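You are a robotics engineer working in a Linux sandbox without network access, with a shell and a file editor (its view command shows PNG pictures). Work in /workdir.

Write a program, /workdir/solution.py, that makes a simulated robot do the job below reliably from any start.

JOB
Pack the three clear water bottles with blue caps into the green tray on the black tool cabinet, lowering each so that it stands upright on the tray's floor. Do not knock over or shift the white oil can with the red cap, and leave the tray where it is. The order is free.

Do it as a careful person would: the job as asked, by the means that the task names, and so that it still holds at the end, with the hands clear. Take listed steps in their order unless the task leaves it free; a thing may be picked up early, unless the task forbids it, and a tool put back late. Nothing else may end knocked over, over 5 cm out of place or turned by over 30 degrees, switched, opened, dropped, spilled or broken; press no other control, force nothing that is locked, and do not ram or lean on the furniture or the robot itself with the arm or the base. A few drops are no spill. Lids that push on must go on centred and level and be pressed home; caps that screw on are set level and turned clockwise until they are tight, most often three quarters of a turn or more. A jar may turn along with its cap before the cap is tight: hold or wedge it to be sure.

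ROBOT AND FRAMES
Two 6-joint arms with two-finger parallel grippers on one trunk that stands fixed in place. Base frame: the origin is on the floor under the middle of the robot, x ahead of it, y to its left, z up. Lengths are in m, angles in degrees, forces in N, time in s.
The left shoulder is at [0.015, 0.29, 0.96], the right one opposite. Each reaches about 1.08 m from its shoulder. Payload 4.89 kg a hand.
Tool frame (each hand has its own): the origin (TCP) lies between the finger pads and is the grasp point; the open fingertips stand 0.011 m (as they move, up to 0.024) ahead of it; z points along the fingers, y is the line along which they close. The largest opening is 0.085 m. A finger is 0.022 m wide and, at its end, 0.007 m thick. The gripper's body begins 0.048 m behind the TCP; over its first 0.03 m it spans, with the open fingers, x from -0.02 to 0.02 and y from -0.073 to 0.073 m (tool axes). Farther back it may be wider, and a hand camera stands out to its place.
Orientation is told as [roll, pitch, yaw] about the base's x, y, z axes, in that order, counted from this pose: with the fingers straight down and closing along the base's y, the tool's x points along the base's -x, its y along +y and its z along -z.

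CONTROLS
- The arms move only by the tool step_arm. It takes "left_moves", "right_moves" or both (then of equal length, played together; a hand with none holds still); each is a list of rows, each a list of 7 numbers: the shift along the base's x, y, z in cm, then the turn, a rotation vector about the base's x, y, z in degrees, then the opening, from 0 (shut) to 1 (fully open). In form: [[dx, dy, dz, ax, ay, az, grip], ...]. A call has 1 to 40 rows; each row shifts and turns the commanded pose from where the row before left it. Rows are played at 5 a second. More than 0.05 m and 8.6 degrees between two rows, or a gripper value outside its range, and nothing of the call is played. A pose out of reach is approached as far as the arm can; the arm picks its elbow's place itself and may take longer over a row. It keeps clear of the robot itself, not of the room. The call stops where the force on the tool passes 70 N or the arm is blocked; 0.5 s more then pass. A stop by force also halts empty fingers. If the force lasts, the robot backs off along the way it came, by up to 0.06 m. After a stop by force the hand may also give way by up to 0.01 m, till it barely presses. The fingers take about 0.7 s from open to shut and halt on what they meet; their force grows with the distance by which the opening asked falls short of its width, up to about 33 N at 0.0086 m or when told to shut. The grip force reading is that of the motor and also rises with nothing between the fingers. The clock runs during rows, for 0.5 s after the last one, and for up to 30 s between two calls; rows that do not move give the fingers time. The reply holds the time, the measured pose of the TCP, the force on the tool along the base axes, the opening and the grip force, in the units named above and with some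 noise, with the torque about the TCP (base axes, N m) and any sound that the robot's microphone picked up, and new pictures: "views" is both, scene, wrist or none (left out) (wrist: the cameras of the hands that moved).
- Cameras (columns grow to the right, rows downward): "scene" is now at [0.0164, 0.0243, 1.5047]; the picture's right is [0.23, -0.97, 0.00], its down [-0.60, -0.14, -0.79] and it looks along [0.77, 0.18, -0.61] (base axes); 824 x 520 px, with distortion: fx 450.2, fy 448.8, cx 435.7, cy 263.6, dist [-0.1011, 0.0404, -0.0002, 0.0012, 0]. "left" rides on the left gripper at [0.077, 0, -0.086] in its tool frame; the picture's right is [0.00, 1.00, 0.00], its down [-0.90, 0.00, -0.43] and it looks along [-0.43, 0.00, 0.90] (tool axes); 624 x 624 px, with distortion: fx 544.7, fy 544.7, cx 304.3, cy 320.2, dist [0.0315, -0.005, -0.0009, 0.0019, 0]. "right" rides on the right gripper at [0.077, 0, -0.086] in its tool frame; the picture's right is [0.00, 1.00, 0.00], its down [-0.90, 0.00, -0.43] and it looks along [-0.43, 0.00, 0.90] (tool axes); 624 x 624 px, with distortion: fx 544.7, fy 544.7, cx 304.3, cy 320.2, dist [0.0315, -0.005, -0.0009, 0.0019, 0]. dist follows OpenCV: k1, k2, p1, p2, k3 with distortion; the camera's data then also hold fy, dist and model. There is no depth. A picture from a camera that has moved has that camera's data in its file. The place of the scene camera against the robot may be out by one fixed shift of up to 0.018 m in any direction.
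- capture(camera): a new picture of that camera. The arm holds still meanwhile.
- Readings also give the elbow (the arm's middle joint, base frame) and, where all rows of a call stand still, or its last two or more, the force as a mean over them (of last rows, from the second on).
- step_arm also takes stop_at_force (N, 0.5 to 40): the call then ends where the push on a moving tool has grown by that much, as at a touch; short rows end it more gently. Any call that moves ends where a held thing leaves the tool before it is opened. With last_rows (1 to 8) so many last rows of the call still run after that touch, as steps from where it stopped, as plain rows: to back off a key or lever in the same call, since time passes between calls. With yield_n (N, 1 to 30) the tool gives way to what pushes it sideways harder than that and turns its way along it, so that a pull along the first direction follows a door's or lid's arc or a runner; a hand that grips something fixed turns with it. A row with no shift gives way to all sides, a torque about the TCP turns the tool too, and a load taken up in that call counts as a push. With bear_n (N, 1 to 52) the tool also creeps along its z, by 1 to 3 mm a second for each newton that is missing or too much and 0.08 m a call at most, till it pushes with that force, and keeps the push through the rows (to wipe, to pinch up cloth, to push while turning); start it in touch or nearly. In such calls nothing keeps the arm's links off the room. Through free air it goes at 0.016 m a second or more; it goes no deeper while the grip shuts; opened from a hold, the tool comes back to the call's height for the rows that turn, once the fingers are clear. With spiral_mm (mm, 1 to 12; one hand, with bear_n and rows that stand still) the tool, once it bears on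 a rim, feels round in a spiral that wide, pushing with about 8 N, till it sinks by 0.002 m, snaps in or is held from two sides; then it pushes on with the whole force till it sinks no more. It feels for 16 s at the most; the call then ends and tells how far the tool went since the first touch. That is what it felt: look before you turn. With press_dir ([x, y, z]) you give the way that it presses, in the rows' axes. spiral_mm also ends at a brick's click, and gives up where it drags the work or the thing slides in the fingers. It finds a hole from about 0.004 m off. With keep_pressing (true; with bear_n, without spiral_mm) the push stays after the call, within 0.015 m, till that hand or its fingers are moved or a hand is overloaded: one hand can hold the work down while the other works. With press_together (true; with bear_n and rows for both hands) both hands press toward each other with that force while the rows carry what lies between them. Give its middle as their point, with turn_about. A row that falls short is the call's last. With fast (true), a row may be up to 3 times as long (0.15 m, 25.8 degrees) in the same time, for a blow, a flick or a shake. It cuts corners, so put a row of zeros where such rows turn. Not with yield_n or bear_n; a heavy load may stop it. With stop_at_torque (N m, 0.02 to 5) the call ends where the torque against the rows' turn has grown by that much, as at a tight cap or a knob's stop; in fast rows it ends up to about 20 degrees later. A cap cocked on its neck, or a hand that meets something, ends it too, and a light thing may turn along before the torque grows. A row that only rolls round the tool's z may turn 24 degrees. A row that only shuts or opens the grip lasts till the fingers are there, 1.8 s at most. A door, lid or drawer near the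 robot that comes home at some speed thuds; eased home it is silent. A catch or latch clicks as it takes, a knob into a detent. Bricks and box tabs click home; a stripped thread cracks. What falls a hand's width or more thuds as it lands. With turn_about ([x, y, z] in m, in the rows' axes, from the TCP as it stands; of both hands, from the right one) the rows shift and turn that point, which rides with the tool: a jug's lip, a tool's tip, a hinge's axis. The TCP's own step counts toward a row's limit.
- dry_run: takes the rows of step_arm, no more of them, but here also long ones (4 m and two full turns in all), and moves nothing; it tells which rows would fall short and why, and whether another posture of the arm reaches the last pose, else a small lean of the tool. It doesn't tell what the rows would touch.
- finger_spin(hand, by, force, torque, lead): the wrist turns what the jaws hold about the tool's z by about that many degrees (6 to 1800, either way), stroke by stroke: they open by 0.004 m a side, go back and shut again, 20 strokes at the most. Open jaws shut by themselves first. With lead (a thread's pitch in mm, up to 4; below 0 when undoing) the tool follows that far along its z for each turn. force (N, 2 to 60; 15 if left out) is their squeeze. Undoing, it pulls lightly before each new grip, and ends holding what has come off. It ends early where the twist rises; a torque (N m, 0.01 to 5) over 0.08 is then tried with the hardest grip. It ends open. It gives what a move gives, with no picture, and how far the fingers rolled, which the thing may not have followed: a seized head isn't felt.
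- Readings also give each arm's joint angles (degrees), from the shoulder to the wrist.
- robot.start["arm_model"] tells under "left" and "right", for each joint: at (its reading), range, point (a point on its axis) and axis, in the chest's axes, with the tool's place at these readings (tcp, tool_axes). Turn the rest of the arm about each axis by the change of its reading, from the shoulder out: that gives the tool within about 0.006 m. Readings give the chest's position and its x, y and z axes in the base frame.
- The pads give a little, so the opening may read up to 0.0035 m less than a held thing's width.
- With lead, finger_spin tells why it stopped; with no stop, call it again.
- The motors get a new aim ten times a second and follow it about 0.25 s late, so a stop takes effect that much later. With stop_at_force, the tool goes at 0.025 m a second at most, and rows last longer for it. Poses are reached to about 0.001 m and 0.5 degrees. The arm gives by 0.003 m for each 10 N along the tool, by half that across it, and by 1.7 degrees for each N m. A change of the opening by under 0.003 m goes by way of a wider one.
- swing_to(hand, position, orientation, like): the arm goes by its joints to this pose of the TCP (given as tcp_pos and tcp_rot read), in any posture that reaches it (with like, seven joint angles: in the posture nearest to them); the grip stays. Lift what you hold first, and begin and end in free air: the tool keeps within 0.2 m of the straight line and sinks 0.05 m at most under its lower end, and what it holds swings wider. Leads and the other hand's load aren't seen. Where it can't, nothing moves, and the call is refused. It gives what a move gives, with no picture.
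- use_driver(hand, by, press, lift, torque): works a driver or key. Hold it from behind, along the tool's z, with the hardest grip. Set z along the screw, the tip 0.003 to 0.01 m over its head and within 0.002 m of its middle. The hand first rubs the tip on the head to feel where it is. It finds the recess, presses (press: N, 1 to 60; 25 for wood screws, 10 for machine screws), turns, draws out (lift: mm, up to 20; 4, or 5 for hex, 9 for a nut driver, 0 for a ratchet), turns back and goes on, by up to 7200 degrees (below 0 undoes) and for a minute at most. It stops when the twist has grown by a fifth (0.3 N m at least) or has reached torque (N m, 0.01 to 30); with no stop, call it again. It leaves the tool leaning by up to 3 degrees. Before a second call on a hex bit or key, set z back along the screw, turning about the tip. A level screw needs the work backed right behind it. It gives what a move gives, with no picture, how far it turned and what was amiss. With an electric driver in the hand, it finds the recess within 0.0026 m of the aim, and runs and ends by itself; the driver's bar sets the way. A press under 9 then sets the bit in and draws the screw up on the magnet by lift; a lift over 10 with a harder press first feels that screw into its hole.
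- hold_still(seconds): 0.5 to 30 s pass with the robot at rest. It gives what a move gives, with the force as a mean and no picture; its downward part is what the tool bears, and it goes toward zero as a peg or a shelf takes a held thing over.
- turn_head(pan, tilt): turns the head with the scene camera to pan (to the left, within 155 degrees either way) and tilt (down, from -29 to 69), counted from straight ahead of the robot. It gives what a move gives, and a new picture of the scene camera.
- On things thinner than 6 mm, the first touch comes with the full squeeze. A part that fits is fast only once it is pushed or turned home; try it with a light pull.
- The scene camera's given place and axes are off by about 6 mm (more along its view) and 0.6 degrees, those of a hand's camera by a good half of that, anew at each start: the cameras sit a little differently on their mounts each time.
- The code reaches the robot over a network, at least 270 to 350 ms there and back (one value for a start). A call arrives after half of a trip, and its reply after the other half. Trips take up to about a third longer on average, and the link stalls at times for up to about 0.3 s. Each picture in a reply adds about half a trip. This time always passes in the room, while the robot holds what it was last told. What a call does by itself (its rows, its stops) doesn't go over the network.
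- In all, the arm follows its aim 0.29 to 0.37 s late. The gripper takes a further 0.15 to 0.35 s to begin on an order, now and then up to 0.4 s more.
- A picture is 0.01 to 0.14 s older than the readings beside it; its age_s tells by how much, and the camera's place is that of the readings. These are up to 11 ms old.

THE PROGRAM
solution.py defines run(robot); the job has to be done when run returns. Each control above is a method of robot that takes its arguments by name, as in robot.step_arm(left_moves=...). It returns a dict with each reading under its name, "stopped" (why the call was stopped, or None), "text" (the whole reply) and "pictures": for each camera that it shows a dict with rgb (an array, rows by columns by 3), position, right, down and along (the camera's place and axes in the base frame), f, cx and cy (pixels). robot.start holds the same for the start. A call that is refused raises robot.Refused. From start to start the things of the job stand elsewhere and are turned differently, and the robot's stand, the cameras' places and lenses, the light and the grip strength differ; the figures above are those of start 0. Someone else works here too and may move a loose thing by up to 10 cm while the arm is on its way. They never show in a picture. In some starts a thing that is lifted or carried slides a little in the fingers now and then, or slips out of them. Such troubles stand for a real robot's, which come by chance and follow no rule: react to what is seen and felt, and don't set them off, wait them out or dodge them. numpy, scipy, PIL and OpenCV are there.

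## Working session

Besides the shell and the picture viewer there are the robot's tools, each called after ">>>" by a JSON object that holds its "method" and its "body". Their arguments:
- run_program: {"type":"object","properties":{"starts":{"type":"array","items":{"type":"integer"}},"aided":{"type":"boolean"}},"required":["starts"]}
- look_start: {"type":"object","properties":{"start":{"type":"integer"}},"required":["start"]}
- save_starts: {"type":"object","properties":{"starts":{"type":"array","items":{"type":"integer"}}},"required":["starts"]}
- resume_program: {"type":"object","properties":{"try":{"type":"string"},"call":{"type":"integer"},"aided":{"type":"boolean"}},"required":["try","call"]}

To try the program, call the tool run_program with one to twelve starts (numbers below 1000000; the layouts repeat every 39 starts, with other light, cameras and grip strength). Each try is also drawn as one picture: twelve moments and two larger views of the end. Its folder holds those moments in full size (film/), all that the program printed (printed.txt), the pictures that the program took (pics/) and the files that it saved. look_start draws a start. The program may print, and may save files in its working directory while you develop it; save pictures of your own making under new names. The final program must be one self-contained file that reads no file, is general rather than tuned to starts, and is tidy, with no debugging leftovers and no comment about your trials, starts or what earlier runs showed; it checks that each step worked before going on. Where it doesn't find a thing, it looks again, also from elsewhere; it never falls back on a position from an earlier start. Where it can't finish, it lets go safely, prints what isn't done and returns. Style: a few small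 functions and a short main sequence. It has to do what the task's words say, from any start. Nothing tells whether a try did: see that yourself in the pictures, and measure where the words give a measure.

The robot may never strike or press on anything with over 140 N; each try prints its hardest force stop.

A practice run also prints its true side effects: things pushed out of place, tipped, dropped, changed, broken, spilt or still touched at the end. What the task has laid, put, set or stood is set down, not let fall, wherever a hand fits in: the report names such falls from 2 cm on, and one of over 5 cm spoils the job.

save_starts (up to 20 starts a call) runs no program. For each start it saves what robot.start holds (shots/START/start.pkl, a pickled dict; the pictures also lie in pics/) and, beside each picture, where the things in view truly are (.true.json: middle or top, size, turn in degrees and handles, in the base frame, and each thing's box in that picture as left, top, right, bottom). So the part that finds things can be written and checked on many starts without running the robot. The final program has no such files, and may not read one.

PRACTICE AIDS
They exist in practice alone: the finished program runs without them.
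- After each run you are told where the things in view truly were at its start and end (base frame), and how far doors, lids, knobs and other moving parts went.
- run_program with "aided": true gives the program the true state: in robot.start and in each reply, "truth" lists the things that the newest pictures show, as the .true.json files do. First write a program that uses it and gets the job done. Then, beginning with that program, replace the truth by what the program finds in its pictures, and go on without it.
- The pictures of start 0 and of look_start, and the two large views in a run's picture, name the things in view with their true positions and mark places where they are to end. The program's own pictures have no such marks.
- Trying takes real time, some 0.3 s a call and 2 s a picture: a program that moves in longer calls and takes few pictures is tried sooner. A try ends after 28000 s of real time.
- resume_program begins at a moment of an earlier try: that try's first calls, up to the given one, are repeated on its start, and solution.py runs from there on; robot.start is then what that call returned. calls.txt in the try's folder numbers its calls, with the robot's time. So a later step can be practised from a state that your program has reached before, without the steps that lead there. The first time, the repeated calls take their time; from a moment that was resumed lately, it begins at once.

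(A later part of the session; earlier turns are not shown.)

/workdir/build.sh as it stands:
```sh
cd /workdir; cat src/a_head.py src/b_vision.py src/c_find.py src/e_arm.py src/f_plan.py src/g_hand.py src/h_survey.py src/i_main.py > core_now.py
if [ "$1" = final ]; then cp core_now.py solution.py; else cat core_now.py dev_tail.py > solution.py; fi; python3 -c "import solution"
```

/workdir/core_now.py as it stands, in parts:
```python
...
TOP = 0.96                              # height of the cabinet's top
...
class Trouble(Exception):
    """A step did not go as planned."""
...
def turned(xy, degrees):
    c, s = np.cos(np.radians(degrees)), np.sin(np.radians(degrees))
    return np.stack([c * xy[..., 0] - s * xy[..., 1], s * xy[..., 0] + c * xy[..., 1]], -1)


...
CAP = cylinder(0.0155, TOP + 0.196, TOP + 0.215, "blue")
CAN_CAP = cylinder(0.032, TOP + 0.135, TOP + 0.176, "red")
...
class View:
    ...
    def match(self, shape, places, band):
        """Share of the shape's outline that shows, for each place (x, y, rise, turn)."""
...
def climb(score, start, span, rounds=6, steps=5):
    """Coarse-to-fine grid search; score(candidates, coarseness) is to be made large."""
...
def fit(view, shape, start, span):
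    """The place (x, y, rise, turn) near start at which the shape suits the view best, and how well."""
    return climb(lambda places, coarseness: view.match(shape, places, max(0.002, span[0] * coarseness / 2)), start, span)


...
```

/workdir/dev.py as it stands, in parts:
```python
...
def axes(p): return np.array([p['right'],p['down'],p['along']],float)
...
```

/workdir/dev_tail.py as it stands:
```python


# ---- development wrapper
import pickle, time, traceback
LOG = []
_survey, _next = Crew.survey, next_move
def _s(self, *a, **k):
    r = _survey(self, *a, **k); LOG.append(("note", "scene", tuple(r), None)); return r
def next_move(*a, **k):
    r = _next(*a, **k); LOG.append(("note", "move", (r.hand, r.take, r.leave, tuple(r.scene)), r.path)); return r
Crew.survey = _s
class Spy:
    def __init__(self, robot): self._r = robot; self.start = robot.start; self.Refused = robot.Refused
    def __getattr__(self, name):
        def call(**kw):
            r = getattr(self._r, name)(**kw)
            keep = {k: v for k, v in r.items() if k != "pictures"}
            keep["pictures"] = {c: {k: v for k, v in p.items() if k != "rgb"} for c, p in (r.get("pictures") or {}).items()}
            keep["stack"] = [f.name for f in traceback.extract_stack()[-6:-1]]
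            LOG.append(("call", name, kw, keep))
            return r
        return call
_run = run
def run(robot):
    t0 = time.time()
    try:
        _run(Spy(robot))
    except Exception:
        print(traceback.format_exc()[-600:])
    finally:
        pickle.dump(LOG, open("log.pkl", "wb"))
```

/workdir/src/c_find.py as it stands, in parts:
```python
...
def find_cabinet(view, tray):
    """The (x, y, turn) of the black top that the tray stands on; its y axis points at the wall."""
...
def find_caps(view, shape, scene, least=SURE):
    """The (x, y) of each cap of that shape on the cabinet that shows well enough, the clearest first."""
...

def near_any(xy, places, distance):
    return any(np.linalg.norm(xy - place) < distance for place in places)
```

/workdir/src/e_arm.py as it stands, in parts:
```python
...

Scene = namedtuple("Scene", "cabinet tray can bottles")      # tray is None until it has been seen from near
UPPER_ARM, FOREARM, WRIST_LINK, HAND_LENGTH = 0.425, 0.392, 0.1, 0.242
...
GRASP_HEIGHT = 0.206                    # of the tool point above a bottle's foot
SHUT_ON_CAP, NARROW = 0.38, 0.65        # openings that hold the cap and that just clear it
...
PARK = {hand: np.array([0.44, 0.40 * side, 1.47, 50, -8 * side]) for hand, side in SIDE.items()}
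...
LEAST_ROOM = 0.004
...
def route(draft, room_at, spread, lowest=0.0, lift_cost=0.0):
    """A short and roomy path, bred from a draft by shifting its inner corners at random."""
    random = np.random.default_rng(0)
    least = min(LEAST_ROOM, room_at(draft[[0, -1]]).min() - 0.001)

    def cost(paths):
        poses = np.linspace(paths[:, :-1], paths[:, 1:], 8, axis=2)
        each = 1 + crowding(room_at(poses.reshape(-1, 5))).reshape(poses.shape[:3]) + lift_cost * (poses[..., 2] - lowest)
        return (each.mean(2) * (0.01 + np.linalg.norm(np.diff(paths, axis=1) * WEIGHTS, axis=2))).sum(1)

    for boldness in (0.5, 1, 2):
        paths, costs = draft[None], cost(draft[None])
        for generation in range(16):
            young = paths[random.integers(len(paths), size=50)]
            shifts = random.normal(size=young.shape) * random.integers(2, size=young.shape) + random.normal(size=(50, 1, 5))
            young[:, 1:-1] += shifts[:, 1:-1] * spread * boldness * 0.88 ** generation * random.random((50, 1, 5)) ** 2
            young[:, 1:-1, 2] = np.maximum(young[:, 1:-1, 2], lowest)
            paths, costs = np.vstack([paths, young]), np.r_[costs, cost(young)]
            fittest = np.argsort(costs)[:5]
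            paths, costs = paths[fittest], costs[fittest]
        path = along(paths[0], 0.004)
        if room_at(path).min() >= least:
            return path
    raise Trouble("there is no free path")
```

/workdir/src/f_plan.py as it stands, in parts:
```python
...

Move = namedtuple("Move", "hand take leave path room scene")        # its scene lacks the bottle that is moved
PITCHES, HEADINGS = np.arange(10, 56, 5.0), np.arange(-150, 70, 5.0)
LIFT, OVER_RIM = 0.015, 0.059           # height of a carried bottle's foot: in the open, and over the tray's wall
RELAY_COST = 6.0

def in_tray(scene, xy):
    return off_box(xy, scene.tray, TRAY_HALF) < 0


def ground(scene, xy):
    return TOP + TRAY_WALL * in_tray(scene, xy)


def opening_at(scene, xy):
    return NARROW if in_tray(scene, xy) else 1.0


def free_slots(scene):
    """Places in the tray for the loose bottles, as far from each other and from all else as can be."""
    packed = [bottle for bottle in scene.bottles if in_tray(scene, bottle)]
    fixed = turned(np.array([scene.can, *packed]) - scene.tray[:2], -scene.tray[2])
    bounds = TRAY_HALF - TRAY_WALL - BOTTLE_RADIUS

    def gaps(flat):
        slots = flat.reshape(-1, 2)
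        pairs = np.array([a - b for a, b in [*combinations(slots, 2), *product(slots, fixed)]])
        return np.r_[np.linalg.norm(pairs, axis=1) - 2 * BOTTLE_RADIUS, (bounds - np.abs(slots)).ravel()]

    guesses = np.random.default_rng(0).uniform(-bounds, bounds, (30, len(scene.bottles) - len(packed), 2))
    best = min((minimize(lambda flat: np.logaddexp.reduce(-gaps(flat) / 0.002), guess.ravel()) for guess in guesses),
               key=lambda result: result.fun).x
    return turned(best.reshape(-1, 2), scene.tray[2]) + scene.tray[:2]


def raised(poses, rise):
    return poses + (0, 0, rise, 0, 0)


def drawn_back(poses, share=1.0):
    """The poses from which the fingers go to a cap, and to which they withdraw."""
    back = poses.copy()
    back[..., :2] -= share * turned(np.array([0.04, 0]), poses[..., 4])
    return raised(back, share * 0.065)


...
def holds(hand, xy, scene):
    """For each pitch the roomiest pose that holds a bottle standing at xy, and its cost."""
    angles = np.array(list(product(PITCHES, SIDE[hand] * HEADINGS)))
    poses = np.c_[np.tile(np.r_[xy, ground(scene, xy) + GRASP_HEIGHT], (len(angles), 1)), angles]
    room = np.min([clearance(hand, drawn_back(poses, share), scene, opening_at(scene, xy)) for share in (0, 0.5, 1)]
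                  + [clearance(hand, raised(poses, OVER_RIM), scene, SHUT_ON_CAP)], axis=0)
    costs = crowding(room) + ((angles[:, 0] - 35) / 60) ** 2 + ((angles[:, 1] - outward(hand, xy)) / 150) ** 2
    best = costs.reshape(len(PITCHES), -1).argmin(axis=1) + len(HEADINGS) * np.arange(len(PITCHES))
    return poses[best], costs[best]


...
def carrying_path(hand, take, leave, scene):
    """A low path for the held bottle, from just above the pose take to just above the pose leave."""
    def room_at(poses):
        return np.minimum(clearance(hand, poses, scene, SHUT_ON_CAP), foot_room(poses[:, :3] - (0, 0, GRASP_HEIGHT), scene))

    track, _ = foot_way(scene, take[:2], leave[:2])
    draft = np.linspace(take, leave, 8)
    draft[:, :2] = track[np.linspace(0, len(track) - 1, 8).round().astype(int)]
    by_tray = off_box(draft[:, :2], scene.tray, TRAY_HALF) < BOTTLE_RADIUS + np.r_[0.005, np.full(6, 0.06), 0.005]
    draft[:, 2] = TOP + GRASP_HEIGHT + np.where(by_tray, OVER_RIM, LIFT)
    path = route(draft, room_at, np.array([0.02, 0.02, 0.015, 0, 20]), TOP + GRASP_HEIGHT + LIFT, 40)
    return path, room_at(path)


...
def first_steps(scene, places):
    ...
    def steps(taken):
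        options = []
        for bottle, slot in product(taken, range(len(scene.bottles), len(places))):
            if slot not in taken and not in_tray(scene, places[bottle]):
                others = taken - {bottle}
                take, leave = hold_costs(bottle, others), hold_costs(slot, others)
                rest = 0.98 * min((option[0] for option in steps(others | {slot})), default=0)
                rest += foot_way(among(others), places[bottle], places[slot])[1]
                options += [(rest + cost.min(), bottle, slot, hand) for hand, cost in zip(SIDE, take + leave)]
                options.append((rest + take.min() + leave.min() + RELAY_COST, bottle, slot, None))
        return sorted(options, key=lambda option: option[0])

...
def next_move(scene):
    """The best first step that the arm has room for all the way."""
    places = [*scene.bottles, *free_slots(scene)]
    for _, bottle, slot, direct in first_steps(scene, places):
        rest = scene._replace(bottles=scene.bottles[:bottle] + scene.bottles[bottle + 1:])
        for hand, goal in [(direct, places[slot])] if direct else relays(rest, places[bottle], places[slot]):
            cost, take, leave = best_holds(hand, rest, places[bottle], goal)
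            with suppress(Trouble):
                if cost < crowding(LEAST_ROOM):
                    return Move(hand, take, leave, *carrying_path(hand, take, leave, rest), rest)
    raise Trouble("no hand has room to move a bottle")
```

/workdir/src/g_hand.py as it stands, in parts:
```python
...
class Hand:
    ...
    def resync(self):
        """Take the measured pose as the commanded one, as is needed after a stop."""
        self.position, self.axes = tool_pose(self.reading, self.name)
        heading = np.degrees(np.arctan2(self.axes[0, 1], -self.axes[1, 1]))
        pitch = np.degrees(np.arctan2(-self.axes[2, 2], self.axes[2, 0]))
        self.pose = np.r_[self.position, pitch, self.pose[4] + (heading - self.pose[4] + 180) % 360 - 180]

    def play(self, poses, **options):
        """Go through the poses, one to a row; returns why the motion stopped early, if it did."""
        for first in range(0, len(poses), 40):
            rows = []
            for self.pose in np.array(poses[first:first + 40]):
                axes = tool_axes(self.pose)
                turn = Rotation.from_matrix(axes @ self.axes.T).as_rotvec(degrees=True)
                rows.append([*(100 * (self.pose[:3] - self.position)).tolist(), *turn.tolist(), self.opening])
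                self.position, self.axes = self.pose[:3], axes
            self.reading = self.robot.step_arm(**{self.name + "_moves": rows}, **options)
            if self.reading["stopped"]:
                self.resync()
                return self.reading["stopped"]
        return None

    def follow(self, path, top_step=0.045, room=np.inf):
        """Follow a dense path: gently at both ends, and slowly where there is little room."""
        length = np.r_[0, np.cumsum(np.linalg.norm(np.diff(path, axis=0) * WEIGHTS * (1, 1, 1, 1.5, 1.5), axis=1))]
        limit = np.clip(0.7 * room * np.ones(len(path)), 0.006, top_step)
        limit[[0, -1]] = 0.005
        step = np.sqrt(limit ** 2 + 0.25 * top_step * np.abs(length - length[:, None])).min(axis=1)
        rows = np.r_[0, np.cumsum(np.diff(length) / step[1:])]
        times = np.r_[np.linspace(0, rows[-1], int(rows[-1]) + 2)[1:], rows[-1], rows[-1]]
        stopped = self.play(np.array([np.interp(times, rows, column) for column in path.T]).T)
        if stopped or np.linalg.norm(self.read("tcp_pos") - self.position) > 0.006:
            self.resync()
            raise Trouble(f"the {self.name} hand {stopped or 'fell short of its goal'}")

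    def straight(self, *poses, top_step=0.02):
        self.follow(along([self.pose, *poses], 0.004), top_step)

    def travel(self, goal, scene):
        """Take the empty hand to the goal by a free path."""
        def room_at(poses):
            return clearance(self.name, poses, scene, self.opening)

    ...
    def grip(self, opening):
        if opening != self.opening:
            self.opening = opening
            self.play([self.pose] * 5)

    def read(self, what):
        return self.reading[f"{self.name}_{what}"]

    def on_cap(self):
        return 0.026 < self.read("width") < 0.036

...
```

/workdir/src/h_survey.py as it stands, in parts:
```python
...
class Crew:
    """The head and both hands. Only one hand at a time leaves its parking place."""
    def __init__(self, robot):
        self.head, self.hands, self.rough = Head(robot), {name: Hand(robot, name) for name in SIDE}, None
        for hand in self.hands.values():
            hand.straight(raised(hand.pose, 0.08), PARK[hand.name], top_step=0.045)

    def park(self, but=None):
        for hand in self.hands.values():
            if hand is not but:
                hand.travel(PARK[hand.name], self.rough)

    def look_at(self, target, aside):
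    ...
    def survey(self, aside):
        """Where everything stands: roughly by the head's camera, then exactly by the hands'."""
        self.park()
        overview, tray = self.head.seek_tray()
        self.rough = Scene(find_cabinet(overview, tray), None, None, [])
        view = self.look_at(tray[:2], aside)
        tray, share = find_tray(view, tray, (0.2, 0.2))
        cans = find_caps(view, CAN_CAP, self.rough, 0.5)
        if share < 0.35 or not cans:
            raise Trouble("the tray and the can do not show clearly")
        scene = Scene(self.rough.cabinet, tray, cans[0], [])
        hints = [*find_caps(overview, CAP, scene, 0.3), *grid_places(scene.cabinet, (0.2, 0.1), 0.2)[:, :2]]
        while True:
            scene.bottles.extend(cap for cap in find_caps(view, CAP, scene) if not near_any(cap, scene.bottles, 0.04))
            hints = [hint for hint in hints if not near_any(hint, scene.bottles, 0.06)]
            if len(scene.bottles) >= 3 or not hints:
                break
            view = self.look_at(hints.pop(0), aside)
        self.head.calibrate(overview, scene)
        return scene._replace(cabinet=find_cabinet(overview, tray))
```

```bash
cd /workdir && python3 - <<'E'
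def edit(f,*pairs):
    s=open('src/'+f).read()
    for a,b in pairs:
        assert a in s,(f,a); s=s.replace(a,b)
    open('src/'+f,'w').write(s)
edit('e_arm.py',('Scene = namedtuple("Scene", "cabinet tray can bottles")      # tray is None until it has been seen from near',
 '# A rough scene has only the cabinet. packed lists the places where the robot has set a bottle down.\nScene = namedtuple("Scene", "cabinet tray can bottles packed", defaults=(None, None, (), ()))'))
edit('f_plan.py',
('''def ground(''','''def is_packed(scene, xy):
    return in_tray(scene, xy) and near_any(xy, scene.packed, 0.012)


def ground('''),
("if in_tray(scene, bottle)]","if is_packed(scene, bottle)]"),
("not in_tray(scene, places[bottle])","not is_packed(scene, places[bottle])"),
('''def drawn_back(poses, share=1.0):
    """The poses from which the fingers go to a cap, and to which they withdraw."""
    back = poses.copy()
    back[..., :2] -= share * turned(np.array([0.04, 0]), poses[..., 4])
    return raised(back, share * 0.065)
''','''def drawn_back(poses, by=STANDOFF):
    """The poses shifted back along their heading by the first amount and up by the second."""
    shifted = raised(poses, by[1])
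    shifted[..., :2] -= turned(np.array([by[0], 0]), poses[..., 4])
    return shifted
'''),
("drawn_back(poses, share)","drawn_back(poses, share * STANDOFF)"),
("RELAY_COST = 6.0","STANDOFF = np.array([0.04, 0.065])      # the fingers come to a cap from this far back and up, and leave it so\nRELAY_COST = 6.0"),
("np.r_[0.005, np.full(6, 0.06), 0.005]","np.r_[0.03, np.full(6, 0.06), 0.03]"),
("    path = route(draft, room_at,","    if room_at(draft[-1:])[0] < LEAST_ROOM:\n        raise Trouble(\"the place is taken\")\n    path = route(draft, room_at,"),
("    return path, room_at(path)\n","    return path\n"),
("Move(hand, take, leave, *carrying_path(hand, take, leave, rest), rest)","Move(hand, take, leave, carrying_path(hand, take, leave, rest), rest)"),
('"hand take leave path room scene")        #','"hand take leave path scene")     #'))
edit('g_hand.py',
('''            self.reading = self.robot.step_arm(**{self.name + "_moves": rows}, **options)
''','''            try:
                self.reading = self.robot.step_arm(**{self.name + "_moves": rows}, **options)
            except self.robot.Refused as refusal:
                self.resync()
                raise Trouble(refusal) from refusal
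'''),
("def follow(self, path, top_step=0.045, room=np.inf):","def follow(self, path, top_step=0.045, room=np.inf, **options):"),
("for column in path.T]).T)","for column in path.T]).T, **options)"))
edit('c_find.py',
('''def near_any(''','''def find_held_cap(view, pose):
    """How far the cap in the fingers is ahead of the tool point and above it, going by its far rim."""
    far = CAP.normals[:, 0] > 0.1
    rim = CAP._replace(points=CAP.points[far], normals=CAP.normals[far], low=CAP.high)
    sight = pose[:3] - view.position
    directions = np.vstack([view.axes[:2], sight / np.linalg.norm(sight)])

    def score(shifts, coarseness):
        places = pose[[0, 1, 2, 4]] - (0, 0, TOP + GRASP_HEIGHT, 0) + np.c_[shifts @ directions, np.zeros(len(shifts))]
        return view.match(rim, places, max(0.0003, 0.003 * coarseness))

    shift, share = climb(score, np.zeros(3), (0.012, 0.012, 0.03), steps=11)
    if share < 0.4:
        raise Trouble("the cap does not show between the fingers")
    shift = shift @ directions
    return np.array([turned(shift[:2], -pose[4])[0], shift[2]])


def near_any('''))
edit('h_survey.py',
('''        for hand in self.hands.values():
            hand.straight(raised(hand.pose, 0.08), PARK[hand.name], top_step=0.045)
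''',''),
('''            if hand is not but:
                hand.travel(PARK[hand.name], self.rough)
''','''            if self.rough is None:
                hand.straight(raised(hand.pose, 0.08), PARK[hand.name], top_step=0.045)
            elif hand is not but:
                hand.travel(PARK[hand.name], self.rough)
'''),
("Scene(find_cabinet(overview, tray), None, None, [])","Scene(find_cabinet(overview, tray))"))
E
cat > src/i_main.py <<'E'


# ---------------------------------------------------------------- the job

def check_unmoved(views, scene, own_cap):
    """Make sure that every cap in the views is in line with one of the scene or with the hand's own."""
    for view, (shape, places) in product(views, [(CAP, scene.bottles), (CAN_CAP, [scene.can])]):
        height = (shape.low + shape.high) / 2
        known = np.array([own_cap, *[(*place, height) for place in places]]) - view.position
        for cap in find_caps(view, shape, scene):
            sight = np.r_[cap, height] - view.position
            if np.linalg.norm(np.cross(known, sight), axis=1).min() > 0.015 * np.linalg.norm(sight):
                raise Trouble("something has been moved")


def aim(hand, take, scene):
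    """The pose take, corrected to where the hand's camera now sees the cap."""
    view = hand.view()
    check_unmoved([view], scene, take[:3])
    place, share = fit(view, CAP, np.r_[take[:2], ground(scene, take[:2]) - TOP, 0], (0.01, 0.01, 0, 0))
    if share < 0.5:
        raise Trouble("the bottle is not where it was")
    return np.r_[place[:2], take[2:]]


def grasp(head, hand, move):
    scene, take = move.scene, move.take
    hand.grip(opening_at(scene, take[:2]))
    hand.travel(drawn_back(take), scene._replace(bottles=[*scene.bottles, take[:2]]))
    check_unmoved([head.view()], scene, take[:3])
    take = aim(hand, take, scene)
    hand.straight(take, top_step=0.01)
    hand.straight(aim(hand, take, scene))
    hand.grip(0)
    if not hand.on_cap():
        raise Trouble("the fingers missed the cap")


def carry(head, hand, move):
    """Lift the bottle and take it along its path in stages; returns how far it has slid in the fingers."""
    seat, slid = find_held_cap(hand.view(), hand.pose), np.zeros(2)
    hand.straight(move.path[0])
    for stage in np.array_split(move.path, 1 + len(move.path) // 25) + [None]:
        view = hand.view()
        shift = (find_held_cap(view, hand.pose) - seat) * (1, -1)
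        if not hand.on_cap():
            raise Trouble("the bottle has slipped out")
        check_unmoved([view, head.view()], move.scene, hand.pose[:3])
        if np.linalg.norm(shift - slid) > 0.005:
            hand.straight(drawn_back(hand.pose, shift - slid))
            slid = shift
        if stage is not None:
            hand.follow(np.vstack([hand.pose, drawn_back(stage, slid)]), 0.01, stop_at_force=2.5)
    return slid


def set_down(hand, pose):
    """Lower the held bottle until it stands; the pose tells where that is to be expected."""
    rows = np.linspace(hand.pose, raised(pose, -0.008), 2 + int(abs(hand.pose[2] - pose[2] + 0.008) / 0.002))[1:]
    if not hand.play(rows, stop_at_force=2.5) or not hand.on_cap():
        raise Trouble("the bottle found no ground")
    if hand.pose[2] > pose[2] + 0.02:
        raise Trouble("the bottle met something on its way down")


def put_back(hand, move):
    """Take the held bottle back the way it came and stand it where it was."""
    reached = np.linalg.norm(move.path[:, :2] - hand.pose[:2], axis=1).argmin()
    way = raised(move.path[reached::-1], 0.012)
    hand.straight(np.r_[hand.pose[:2], way[0, 2:]])
    hand.follow(np.vstack([hand.pose, way]), 0.01, stop_at_force=2.5)
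    set_down(hand, move.take)


def transfer(crew, move):
    hand = crew.hands[move.hand]
    crew.park(but=hand)
    try:
        grasp(crew.head, hand, move)
        set_down(hand, drawn_back(move.leave, carry(crew.head, hand, move)))
    except Trouble:
        if hand.on_cap():
            put_back(hand, move)
        raise
    finally:
        if hand.opening == 0:
            hand.grip(NARROW)
        hand.straight(drawn_back(hand.pose), top_step=0.01)


def run(robot):
    crew, packed, troubles, done = Crew(robot), [], 0, 0
    while troubles < 8 and len(packed) < 10:
        try:
            scene = crew.survey(aside=(0, 35, -35)[troubles % 3])._replace(packed=packed)
            done = sum(is_packed(scene, bottle) for bottle in scene.bottles)
            if done == 3:
                break
            if done == len(scene.bottles):
                raise Trouble("a bottle is nowhere to be seen standing")
            move = next_move(scene)
            transfer(crew, move)
            packed.append(move.leave[:2])
        except Trouble as trouble:
            print(f"Looking again: {trouble}.")
            troubles += 1
    with suppress(Trouble):
        crew.park()
    if done < 3:
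        print(f"Not done: only {done} of the three bottles were seen standing in the tray.")
E
cat >> dev_tail.py <<'E'
_held, _fc = find_held_cap, find_caps
def find_held_cap(*a):
    r = _held(*a); LOG.append(("note", "held", (r * 1000).round(1), None)); return r
E
sh build.sh
```

```text
(no output)
```

>>> {"method": "run_program", "body": {"starts": [1021,2023,3024,4025,5027,6028,7029,8030,9031,10032,11036,12037]}}

```text
start 1021: the program ran to its end; ended at 65 s after 13 calls; force stops 0; side effects: none; picture: runs/010_start1021/film.png
truly, at the start (base frame, m): water bottle middle [0.747, -0.119, 1.066], turned 11.0 degrees; pass tray top [0.948, 0.014, 0.964], turned 178.0 degrees; water bottle middle [0.542, 0.071, 1.066], turned 11.0 degrees; water bottle middle [0.814, 0.274, 1.066], turned 34.0 degrees; penetrating oil can middle [1.009, 0.042, 1.045], turned 178.0 degrees; lid middle [0.542, 0.071, 1.17], turned 11.0 degrees
truly, at the end (base frame, m): water bottle middle [0.747, -0.119, 1.066], turned 11.0 degrees; pass tray top [0.948, 0.014, 0.964], turned 178.0 degrees; water bottle middle [0.542, 0.071, 1.066], turned 11.0 degrees; water bottle middle [0.814, 0.274, 1.066], turned 34.0 degrees; penetrating oil can middle [1.009, 0.042, 1.045], turned 178.0 degrees; lid middle [0.814, 0.274, 1.17], turned 34.0 degrees; lid middle [0.542, 0.071, 1.17], turned 11.0 degrees
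    return get_index_dtype(arrays,
                           maxval,
                           (check_contents and not isinstance(self, sparray)))
    int32min = np.int32(np.iinfo(np.int32).min)
                        ~~~~~~~~^^^^^^^^^^
RecursionError: maximum recursion depth exceeded

start 2023: the program ran to its end; ended at 60 s after 11 calls; force stops 0; side effects: none; picture: runs/010_start2023/film.png
truly, at the start (base frame, m): water bottle middle [0.937, 0.168, 1.066], turned 82.0 degrees; pass tray top [0.726, 0.06, 0.964], turned -41.0 degrees; water bottle middle [0.507, 0.173, 1.066], turned 167.0 degrees; water bottle middle [0.855, 0.332, 1.066], turned 134.0 degrees; penetrating oil can middle [0.661, 0.076, 1.045], turned -41.0 degrees; lid middle [0.507, 0.173, 1.17], turned 167.0 degrees; lid middle [0.661, 0.076, 1.117], turned -41.0 degrees; lid middle [0.855, 0.332, 1.17], turned 134.0 degrees; parts tray middle [0.726, 0.06, 0.982], turned -41.0 degrees
truly, at the end (base frame, m): water bottle middle [0.937, 0.168, 1.066], turned 82.0 degrees; water bottle middle [0.507, 0.173, 1.066], turned 167.0 degrees; water bottle middle [0.855, 0.332, 1.066], turned 134.0 degrees; penetrating oil can middle [0.661, 0.076, 1.045], turned -41.0 degrees; lid middle [0.855, 0.332, 1.17], turned 134.0 degrees; lid middle [0.507, 0.173, 1.17], turned 167.0 degrees; lid middle [0.661, 0.076, 1.117], turned -41.0 degrees; lid middle [0.937, 0.168, 1.17], turned 82.0 degrees
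    return get_index_dtype(arrays,
                           maxval,
                           (check_contents and not isinstance(self, sparray)))
    int32min = np.int32(np.iinfo(np.int32).min)
                        ~~~~~~~~^^^^^^^^^^
RecursionError: maximum recursion depth exceeded

start 3024: the program ran to its end; ended at 52 s after 10 calls; force stops 0; side effects: none; picture: runs/010_start3024/film.png
truly, at the start (base frame, m): water bottle middle [0.93, -0.036, 1.066], turned -71.0 degrees; pass tray top [0.839, 0.224, 0.964], turned -46.0 degrees; water bottle middle [0.606, 0.066, 1.066], turned 25.0 degrees; water bottle middle [0.614, 0.247, 1.066], turned -8.0 degrees; penetrating oil can middle [0.776, 0.246, 1.045], turned -46.0 degrees; lid middle [0.614, 0.247, 1.17], turned -8.0 degrees; lid middle [0.606, 0.066, 1.17], turned 25.0 degrees; lid middle [0.776, 0.246, 1.117], turned -46.0 degrees
truly, at the end (base frame, m): water bottle middle [0.93, -0.036, 1.066], turned -71.0 degrees; pass tray top [0.839, 0.224, 0.964], turned -46.0 degrees; water bottle middle [0.606, 0.066, 1.066], turned 25.0 degrees; water bottle middle [0.614, 0.247, 1.066], turned -8.0 degrees; penetrating oil can middle [0.776, 0.246, 1.045], turned -46.0 degrees; lid middle [0.93, -0.036, 1.17], turned -71.0 degrees; lid middle [0.606, 0.066, 1.17], turned 25.0 degrees; lid middle [0.614, 0.247, 1.17], turned -8.0 degrees
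    return get_index_dtype(arrays,
                           maxval,
                           (check_contents and not isinstance(self, sparray)))
    int32min = np.int32(np.iinfo(np.int32).min)
                        ~~~~~~~~^^^^^^^^^^
RecursionError: maximum recursion depth exceeded

start 4025: the program ran to its end; ended at 44 s after 9 calls; force stops 0; side effects: none; picture: runs/010_start4025/film.png
truly, at the start (base frame, m): water bottle middle [0.907, -0.089, 1.066], turned 115.0 degrees; pass tray top [0.728, 0.004, 0.964], turned -101.0 degrees; water bottle middle [0.458, 0.131, 1.066], turned -132.0 degrees; water bottle middle [0.749, 0.264, 1.066], turned 98.0 degrees; penetrating oil can middle [0.709, 0.068, 1.045], turned -101.0 degrees; lid middle [0.458, 0.131, 1.17], turned -132.0 degrees; lid middle [0.709, 0.068, 1.117], turned -101.0 degrees; lid middle [0.749, 0.264, 1.17], turned 98.0 degrees; parts tray middle [0.728, 0.004, 0.982], turned -101.0 degrees
truly, at the end (base frame, m): water bottle middle [0.907, -0.089, 1.066], turned 115.0 degrees; pass tray top [0.728, 0.004, 0.964], turned -101.0 degrees; water bottle middle [0.458, 0.131, 1.066], turned -132.0 degrees; water bottle middle [0.749, 0.264, 1.066], turned 98.0 degrees; penetrating oil can middle [0.709, 0.068, 1.045], turned -101.0 degrees; lid middle [0.709, 0.068, 1.117], turned -101.0 degrees; lid middle [0.749, 0.264, 1.17], turned 98.0 degrees; lid middle [0.458, 0.131, 1.17], turned -132.0 degrees; lid middle [0.907, -0.089, 1.17], turned 115.0 degrees; parts tray middle [0.728, 0.004, 0.982], turned -101.0 degrees; top tool cabinet drawer middle [0.708, 0.001, 0.872], slid to 0.0 (shut 0.0, open 0.375)
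truly, parts that move: top tool cabinet drawer slides from 0 (shut) to 375 (open) mm: 0 at the start, 0 to 0 on the way, 0 at the end
    return get_index_dtype(arrays,
                           maxval,
                           (check_contents and not isinstance(self, sparray)))
    int32min = np.int32(np.iinfo(np.int32).min)
                        ~~~~~~~~^^^^^^^^^^
RecursionError: maximum recursion depth exceeded

start 5027: the program ran to its end; ended at 52 s after 10 calls; force stops 0; side effects: none; picture: runs/010_start5027/film.png
truly, at the start (base frame, m): water bottle middle [0.991, 0.005, 1.066], turned 117.0 degrees; pass tray top [0.812, 0.053, 0.964], turned -125.0 degrees; water bottle middle [0.606, 0.199, 1.066], turned 134.0 degrees; water bottle middle [0.772, 0.32, 1.066], turned 148.0 degrees; penetrating oil can middle [0.823, 0.119, 1.045], turned -125.0 degrees; lid middle [0.606, 0.199, 1.17], turned 134.0 degrees; lid middle [0.772, 0.32, 1.17], turned 148.0 degrees
truly, at the end (base frame, m): water bottle middle [0.991, 0.005, 1.066], turned 117.0 degrees; pass tray top [0.812, 0.053, 0.964], turned -125.0 degrees; water bottle middle [0.606, 0.199, 1.066], turned 134.0 degrees; water bottle middle [0.772, 0.32, 1.066], turned 148.0 degrees; penetrating oil can middle [0.823, 0.119, 1.045], turned -125.0 degrees; lid middle [0.606, 0.199, 1.17], turned 134.0 degrees; lid middle [0.823, 0.119, 1.117], turned -125.0 degrees; lid middle [0.772, 0.32, 1.17], turned 148.0 degrees; lid middle [0.991, 0.005, 1.17], turned 117.0 degrees; parts tray middle [0.812, 0.053, 0.982], turned -125.0 degrees; top tool cabinet drawer middle [0.708, 0.001, 0.872], slid to 0.0 (shut 0.0, open 0.375)
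truly, parts that move: top tool cabinet drawer slides from 0 (shut) to 375 (open) mm: 0 at the start, 0 to 0 on the way, 0 at the end
    return get_index_dtype(arrays,
                           maxval,
                           (check_contents and not isinstance(self, sparray)))
    int32min = np.int32(np.iinfo(np.int32).min)
                        ~~~~~~~~^^^^^^^^^^
RecursionError: maximum recursion depth exceeded

start 6028: the program ran to its end; ended at 53 s after 10 calls; force stops 0; side effects: none; picture: runs/010_start6028/film.png
truly, at the start (base frame, m): water bottle middle [1.04, -0.087, 1.066], turned -148.0 degrees; pass tray top [0.844, 0.207, 0.964], turned 56.0 degrees; water bottle middle [0.632, 0.264, 1.066], turned -126.0 degrees; water bottle middle [0.729, 0.398, 1.066], turned -93.0 degrees; penetrating oil can middle [0.835, 0.141, 1.045], turned 56.0 degrees; lid middle [0.632, 0.264, 1.17], turned -126.0 degrees; lid middle [0.729, 0.398, 1.17], turned -93.0 degrees; lid middle [0.835, 0.141, 1.117], turned 56.0 degrees
truly, at the end (base frame, m): water bottle middle [1.04, -0.087, 1.066], turned -148.0 degrees; pass tray top [0.844, 0.207, 0.964], turned 56.0 degrees; water bottle middle [0.632, 0.264, 1.066], turned -126.0 degrees; water bottle middle [0.729, 0.398, 1.066], turned -93.0 degrees; penetrating oil can middle [0.835, 0.141, 1.045], turned 56.0 degrees; lid middle [1.04, -0.087, 1.17], turned -148.0 degrees; lid middle [0.632, 0.264, 1.17], turned -126.0 degrees; lid middle [0.835, 0.141, 1.117], turned 56.0 degrees; lid middle [0.729, 0.398, 1.17], turned -93.0 degrees
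    return get_index_dtype(arrays,
                           maxval,
                           (check_contents and not isinstance(self, sparray)))
    int32min = np.int32(np.iinfo(np.int32).min)
                        ~~~~~~~~^^^^^^^^^^
RecursionError: maximum recursion depth exceeded

start 7029: the program ran to its end; ended at 53 s after 10 calls; force stops 0; side effects: none; picture: runs/010_start7029/film.png
truly, at the start (base frame, m): water bottle middle [0.894, -0.235, 1.066], turned -81.0 degrees; pass tray top [0.772, 0.069, 0.964], turned 167.0 degrees; water bottle middle [0.648, 0.236, 1.066], turned 120.0 degrees; water bottle middle [0.778, 0.342, 1.066], turned -55.0 degrees; penetrating oil can middle [0.837, 0.085, 1.045], turned 167.0 degrees; lid middle [0.648, 0.236, 1.17], turned 120.0 degrees; lid middle [0.778, 0.342, 1.17], turned -55.0 degrees; lid middle [0.837, 0.085, 1.117], turned 167.0 degrees
truly, at the end (base frame, m): water bottle middle [0.894, -0.235, 1.066], turned -81.0 degrees; pass tray top [0.772, 0.069, 0.964], turned 167.0 degrees; water bottle middle [0.648, 0.236, 1.066], turned 120.0 degrees; water bottle middle [0.778, 0.342, 1.066], turned -55.0 degrees; penetrating oil can middle [0.837, 0.085, 1.045], turned 167.0 degrees; lid middle [0.894, -0.235, 1.17], turned -81.0 degrees; lid middle [0.648, 0.236, 1.17], turned 120.0 degrees
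    return get_index_dtype(arrays,
                           maxval,
                           (check_contents and not isinstance(self, sparray)))
    int32min = np.int32(np.iinfo(np.int32).min)
                        ~~~~~~~~^^^^^^^^^^
RecursionError: maximum recursion depth exceeded

start 8030: the program ran to its end; ended at 44 s after 8 calls; force stops 0; side effects: none; picture: runs/010_start8030/film.png
truly, at the start (base frame, m): water bottle middle [0.991, 0.005, 1.066], turned 117.0 degrees; pass tray top [0.812, 0.053, 0.964], turned -125.0 degrees; water bottle middle [0.606, 0.199, 1.066], turned 134.0 degrees; water bottle middle [0.772, 0.32, 1.066], turned 148.0 degrees; penetrating oil can middle [0.823, 0.119, 1.045], turned -125.0 degrees; lid middle [0.606, 0.199, 1.17], turned 134.0 degrees; lid middle [0.772, 0.32, 1.17], turned 148.0 degrees; lid middle [0.823, 0.119, 1.117], turned -125.0 degrees
truly, at the end (base frame, m): water bottle middle [0.991, 0.005, 1.066], turned 117.0 degrees; pass tray top [0.812, 0.053, 0.964], turned -125.0 degrees; water bottle middle [0.606, 0.199, 1.066], turned 134.0 degrees; water bottle middle [0.772, 0.32, 1.066], turned 148.0 degrees; penetrating oil can middle [0.823, 0.119, 1.045], turned -125.0 degrees; lid middle [0.606, 0.199, 1.17], turned 134.0 degrees; lid middle [0.823, 0.119, 1.117], turned -125.0 degrees; lid middle [0.772, 0.32, 1.17], turned 148.0 degrees; parts tray middle [0.812, 0.053, 0.982], turned -125.0 degrees
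    return get_index_dtype(arrays,
                           maxval,
                           (check_contents and not isinstance(self, sparray)))
    int32min = np.int32(np.iinfo(np.int32).min)
                        ~~~~~~~~^^^^^^^^^^
RecursionError: maximum recursion depth exceeded

start 9031: the program ran to its end; ended at 53 s after 10 calls; force stops 0; side effects: none; picture: runs/010_start9031/film.png
truly, at the start (base frame, m): water bottle middle [1.04, -0.087, 1.066], turned -148.0 degrees; pass tray top [0.844, 0.207, 0.964], turned 56.0 degrees; water bottle middle [0.632, 0.264, 1.066], turned -126.0 degrees; water bottle middle [0.729, 0.398, 1.066], turned -93.0 degrees; penetrating oil can middle [0.835, 0.141, 1.045], turned 56.0 degrees; lid middle [0.632, 0.264, 1.17], turned -126.0 degrees; lid middle [0.729, 0.398, 1.17], turned -93.0 degrees; lid middle [0.835, 0.141, 1.117], turned 56.0 degrees
truly, at the end (base frame, m): water bottle middle [1.04, -0.087, 1.066], turned -148.0 degrees; pass tray top [0.844, 0.207, 0.964], turned 56.0 degrees; water bottle middle [0.632, 0.264, 1.066], turned -126.0 degrees; water bottle middle [0.729, 0.398, 1.066], turned -93.0 degrees; penetrating oil can middle [0.835, 0.141, 1.045], turned 56.0 degrees; lid middle [1.04, -0.087, 1.17], turned -148.0 degrees; lid middle [0.632, 0.264, 1.17], turned -126.0 degrees; lid middle [0.835, 0.141, 1.117], turned 56.0 degrees; lid middle [0.729, 0.398, 1.17], turned -93.0 degrees
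    return get_index_dtype(arrays,
                           maxval,
                           (check_contents and not isinstance(self, sparray)))
    int32min = np.int32(np.iinfo(np.int32).min)
                        ~~~~~~~~^^^^^^^^^^
RecursionError: maximum recursion depth exceeded

start 10032: the program ran to its end; ended at 53 s after 10 calls; force stops 0; side effects: none; picture: runs/010_start10032/film.png
truly, at the start (base frame, m): water bottle middle [0.894, -0.235, 1.066], turned -81.0 degrees; pass tray top [0.772, 0.069, 0.964], turned 167.0 degrees; water bottle middle [0.648, 0.236, 1.066], turned 120.0 degrees; water bottle middle [0.778, 0.342, 1.066], turned -55.0 degrees; penetrating oil can middle [0.837, 0.085, 1.045], turned 167.0 degrees; lid middle [0.648, 0.236, 1.17], turned 120.0 degrees
truly, at the end (base frame, m): water bottle middle [0.894, -0.235, 1.066], turned -81.0 degrees; pass tray top [0.772, 0.069, 0.964], turned 167.0 degrees; water bottle middle [0.648, 0.236, 1.066], turned 120.0 degrees; water bottle middle [0.778, 0.342, 1.066], turned -55.0 degrees; penetrating oil can middle [0.837, 0.085, 1.045], turned 167.0 degrees; lid middle [0.894, -0.235, 1.17], turned -81.0 degrees; lid middle [0.648, 0.236, 1.17], turned 120.0 degrees
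    return get_index_dtype(arrays,
                           maxval,
                           (check_contents and not isinstance(self, sparray)))
    int32min = np.int32(np.iinfo(np.int32).min)
                        ~~~~~~~~^^^^^^^^^^
RecursionError: maximum recursion depth exceeded

start 11036: the program ran to its end; ended at 60 s after 11 calls; force stops 0; side effects: none; picture: runs/010_start11036/film.png
truly, at the start (base frame, m): water bottle middle [0.995, 0.199, 1.066], turned 41.0 degrees; pass tray top [0.859, 0.049, 0.964], turned -127.0 degrees; water bottle middle [0.711, 0.119, 1.066], turned 145.0 degrees; water bottle middle [0.675, 0.225, 1.066], turned 114.0 degrees; penetrating oil can middle [0.871, 0.115, 1.045], turned -127.0 degrees; lid middle [0.675, 0.225, 1.17], turned 114.0 degrees; lid middle [0.711, 0.119, 1.17], turned 145.0 degrees
truly, at the end (base frame, m): water bottle middle [0.995, 0.199, 1.066], turned 41.0 degrees; pass tray top [0.859, 0.049, 0.964], turned -127.0 degrees; water bottle middle [0.711, 0.119, 1.066], turned 145.0 degrees; water bottle middle [0.675, 0.225, 1.066], turned 114.0 degrees; penetrating oil can middle [0.871, 0.115, 1.045], turned -127.0 degrees; lid middle [0.675, 0.225, 1.17], turned 114.0 degrees; lid middle [0.995, 0.199, 1.17], turned 41.0 degrees; lid middle [0.711, 0.119, 1.17], turned 145.0 degrees; lid middle [0.871, 0.115, 1.117], turned -127.0 degrees; parts tray middle [0.859, 0.049, 0.982], turned -127.0 degrees
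    return get_index_dtype(arrays,
                           maxval,
                           (check_contents and not isinstance(self, sparray)))
    int32min = np.int32(np.iinfo(np.int32).min)
                        ~~~~~~~~^^^^^^^^^^
RecursionError: maximum recursion depth exceeded

start 12037: the program ran to its end; ended at 52 s after 10 calls; force stops 0; side effects: none; picture: runs/010_start12037/film.png
truly, at the start (base frame, m): water bottle middle [0.923, -0.085, 1.066], turned -49.0 degrees; pass tray top [0.884, 0.141, 0.964], turned 105.0 degrees; water bottle middle [0.617, 0.106, 1.066], turned 101.0 degrees; water bottle middle [0.656, 0.296, 1.066], turned -50.0 degrees; penetrating oil can middle [0.928, 0.091, 1.045], turned 105.0 degrees; lid middle [0.656, 0.296, 1.17], turned -50.0 degrees; lid middle [0.617, 0.106, 1.17], turned 101.0 degrees
truly, at the end (base frame, m): water bottle middle [0.923, -0.085, 1.066], turned -49.0 degrees; pass tray top [0.884, 0.141, 0.964], turned 105.0 degrees; water bottle middle [0.617, 0.106, 1.066], turned 101.0 degrees; water bottle middle [0.656, 0.296, 1.066], turned -50.0 degrees; penetrating oil can middle [0.928, 0.091, 1.045], turned 105.0 degrees; lid middle [0.923, -0.085, 1.17], turned -49.0 degrees; lid middle [0.617, 0.106, 1.17], turned 101.0 degrees; lid middle [0.656, 0.296, 1.17], turned -50.0 degrees; lid middle [0.928, 0.091, 1.117], turned 105.0 degrees
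    return get_index_dtype(arrays,
                           maxval,
                           (check_contents and not isinstance(self, sparray)))
    int32min = np.int32(np.iinfo(np.int32).min)
                        ~~~~~~~~^^^^^^^^^^
RecursionError: maximum recursion depth exceeded
```

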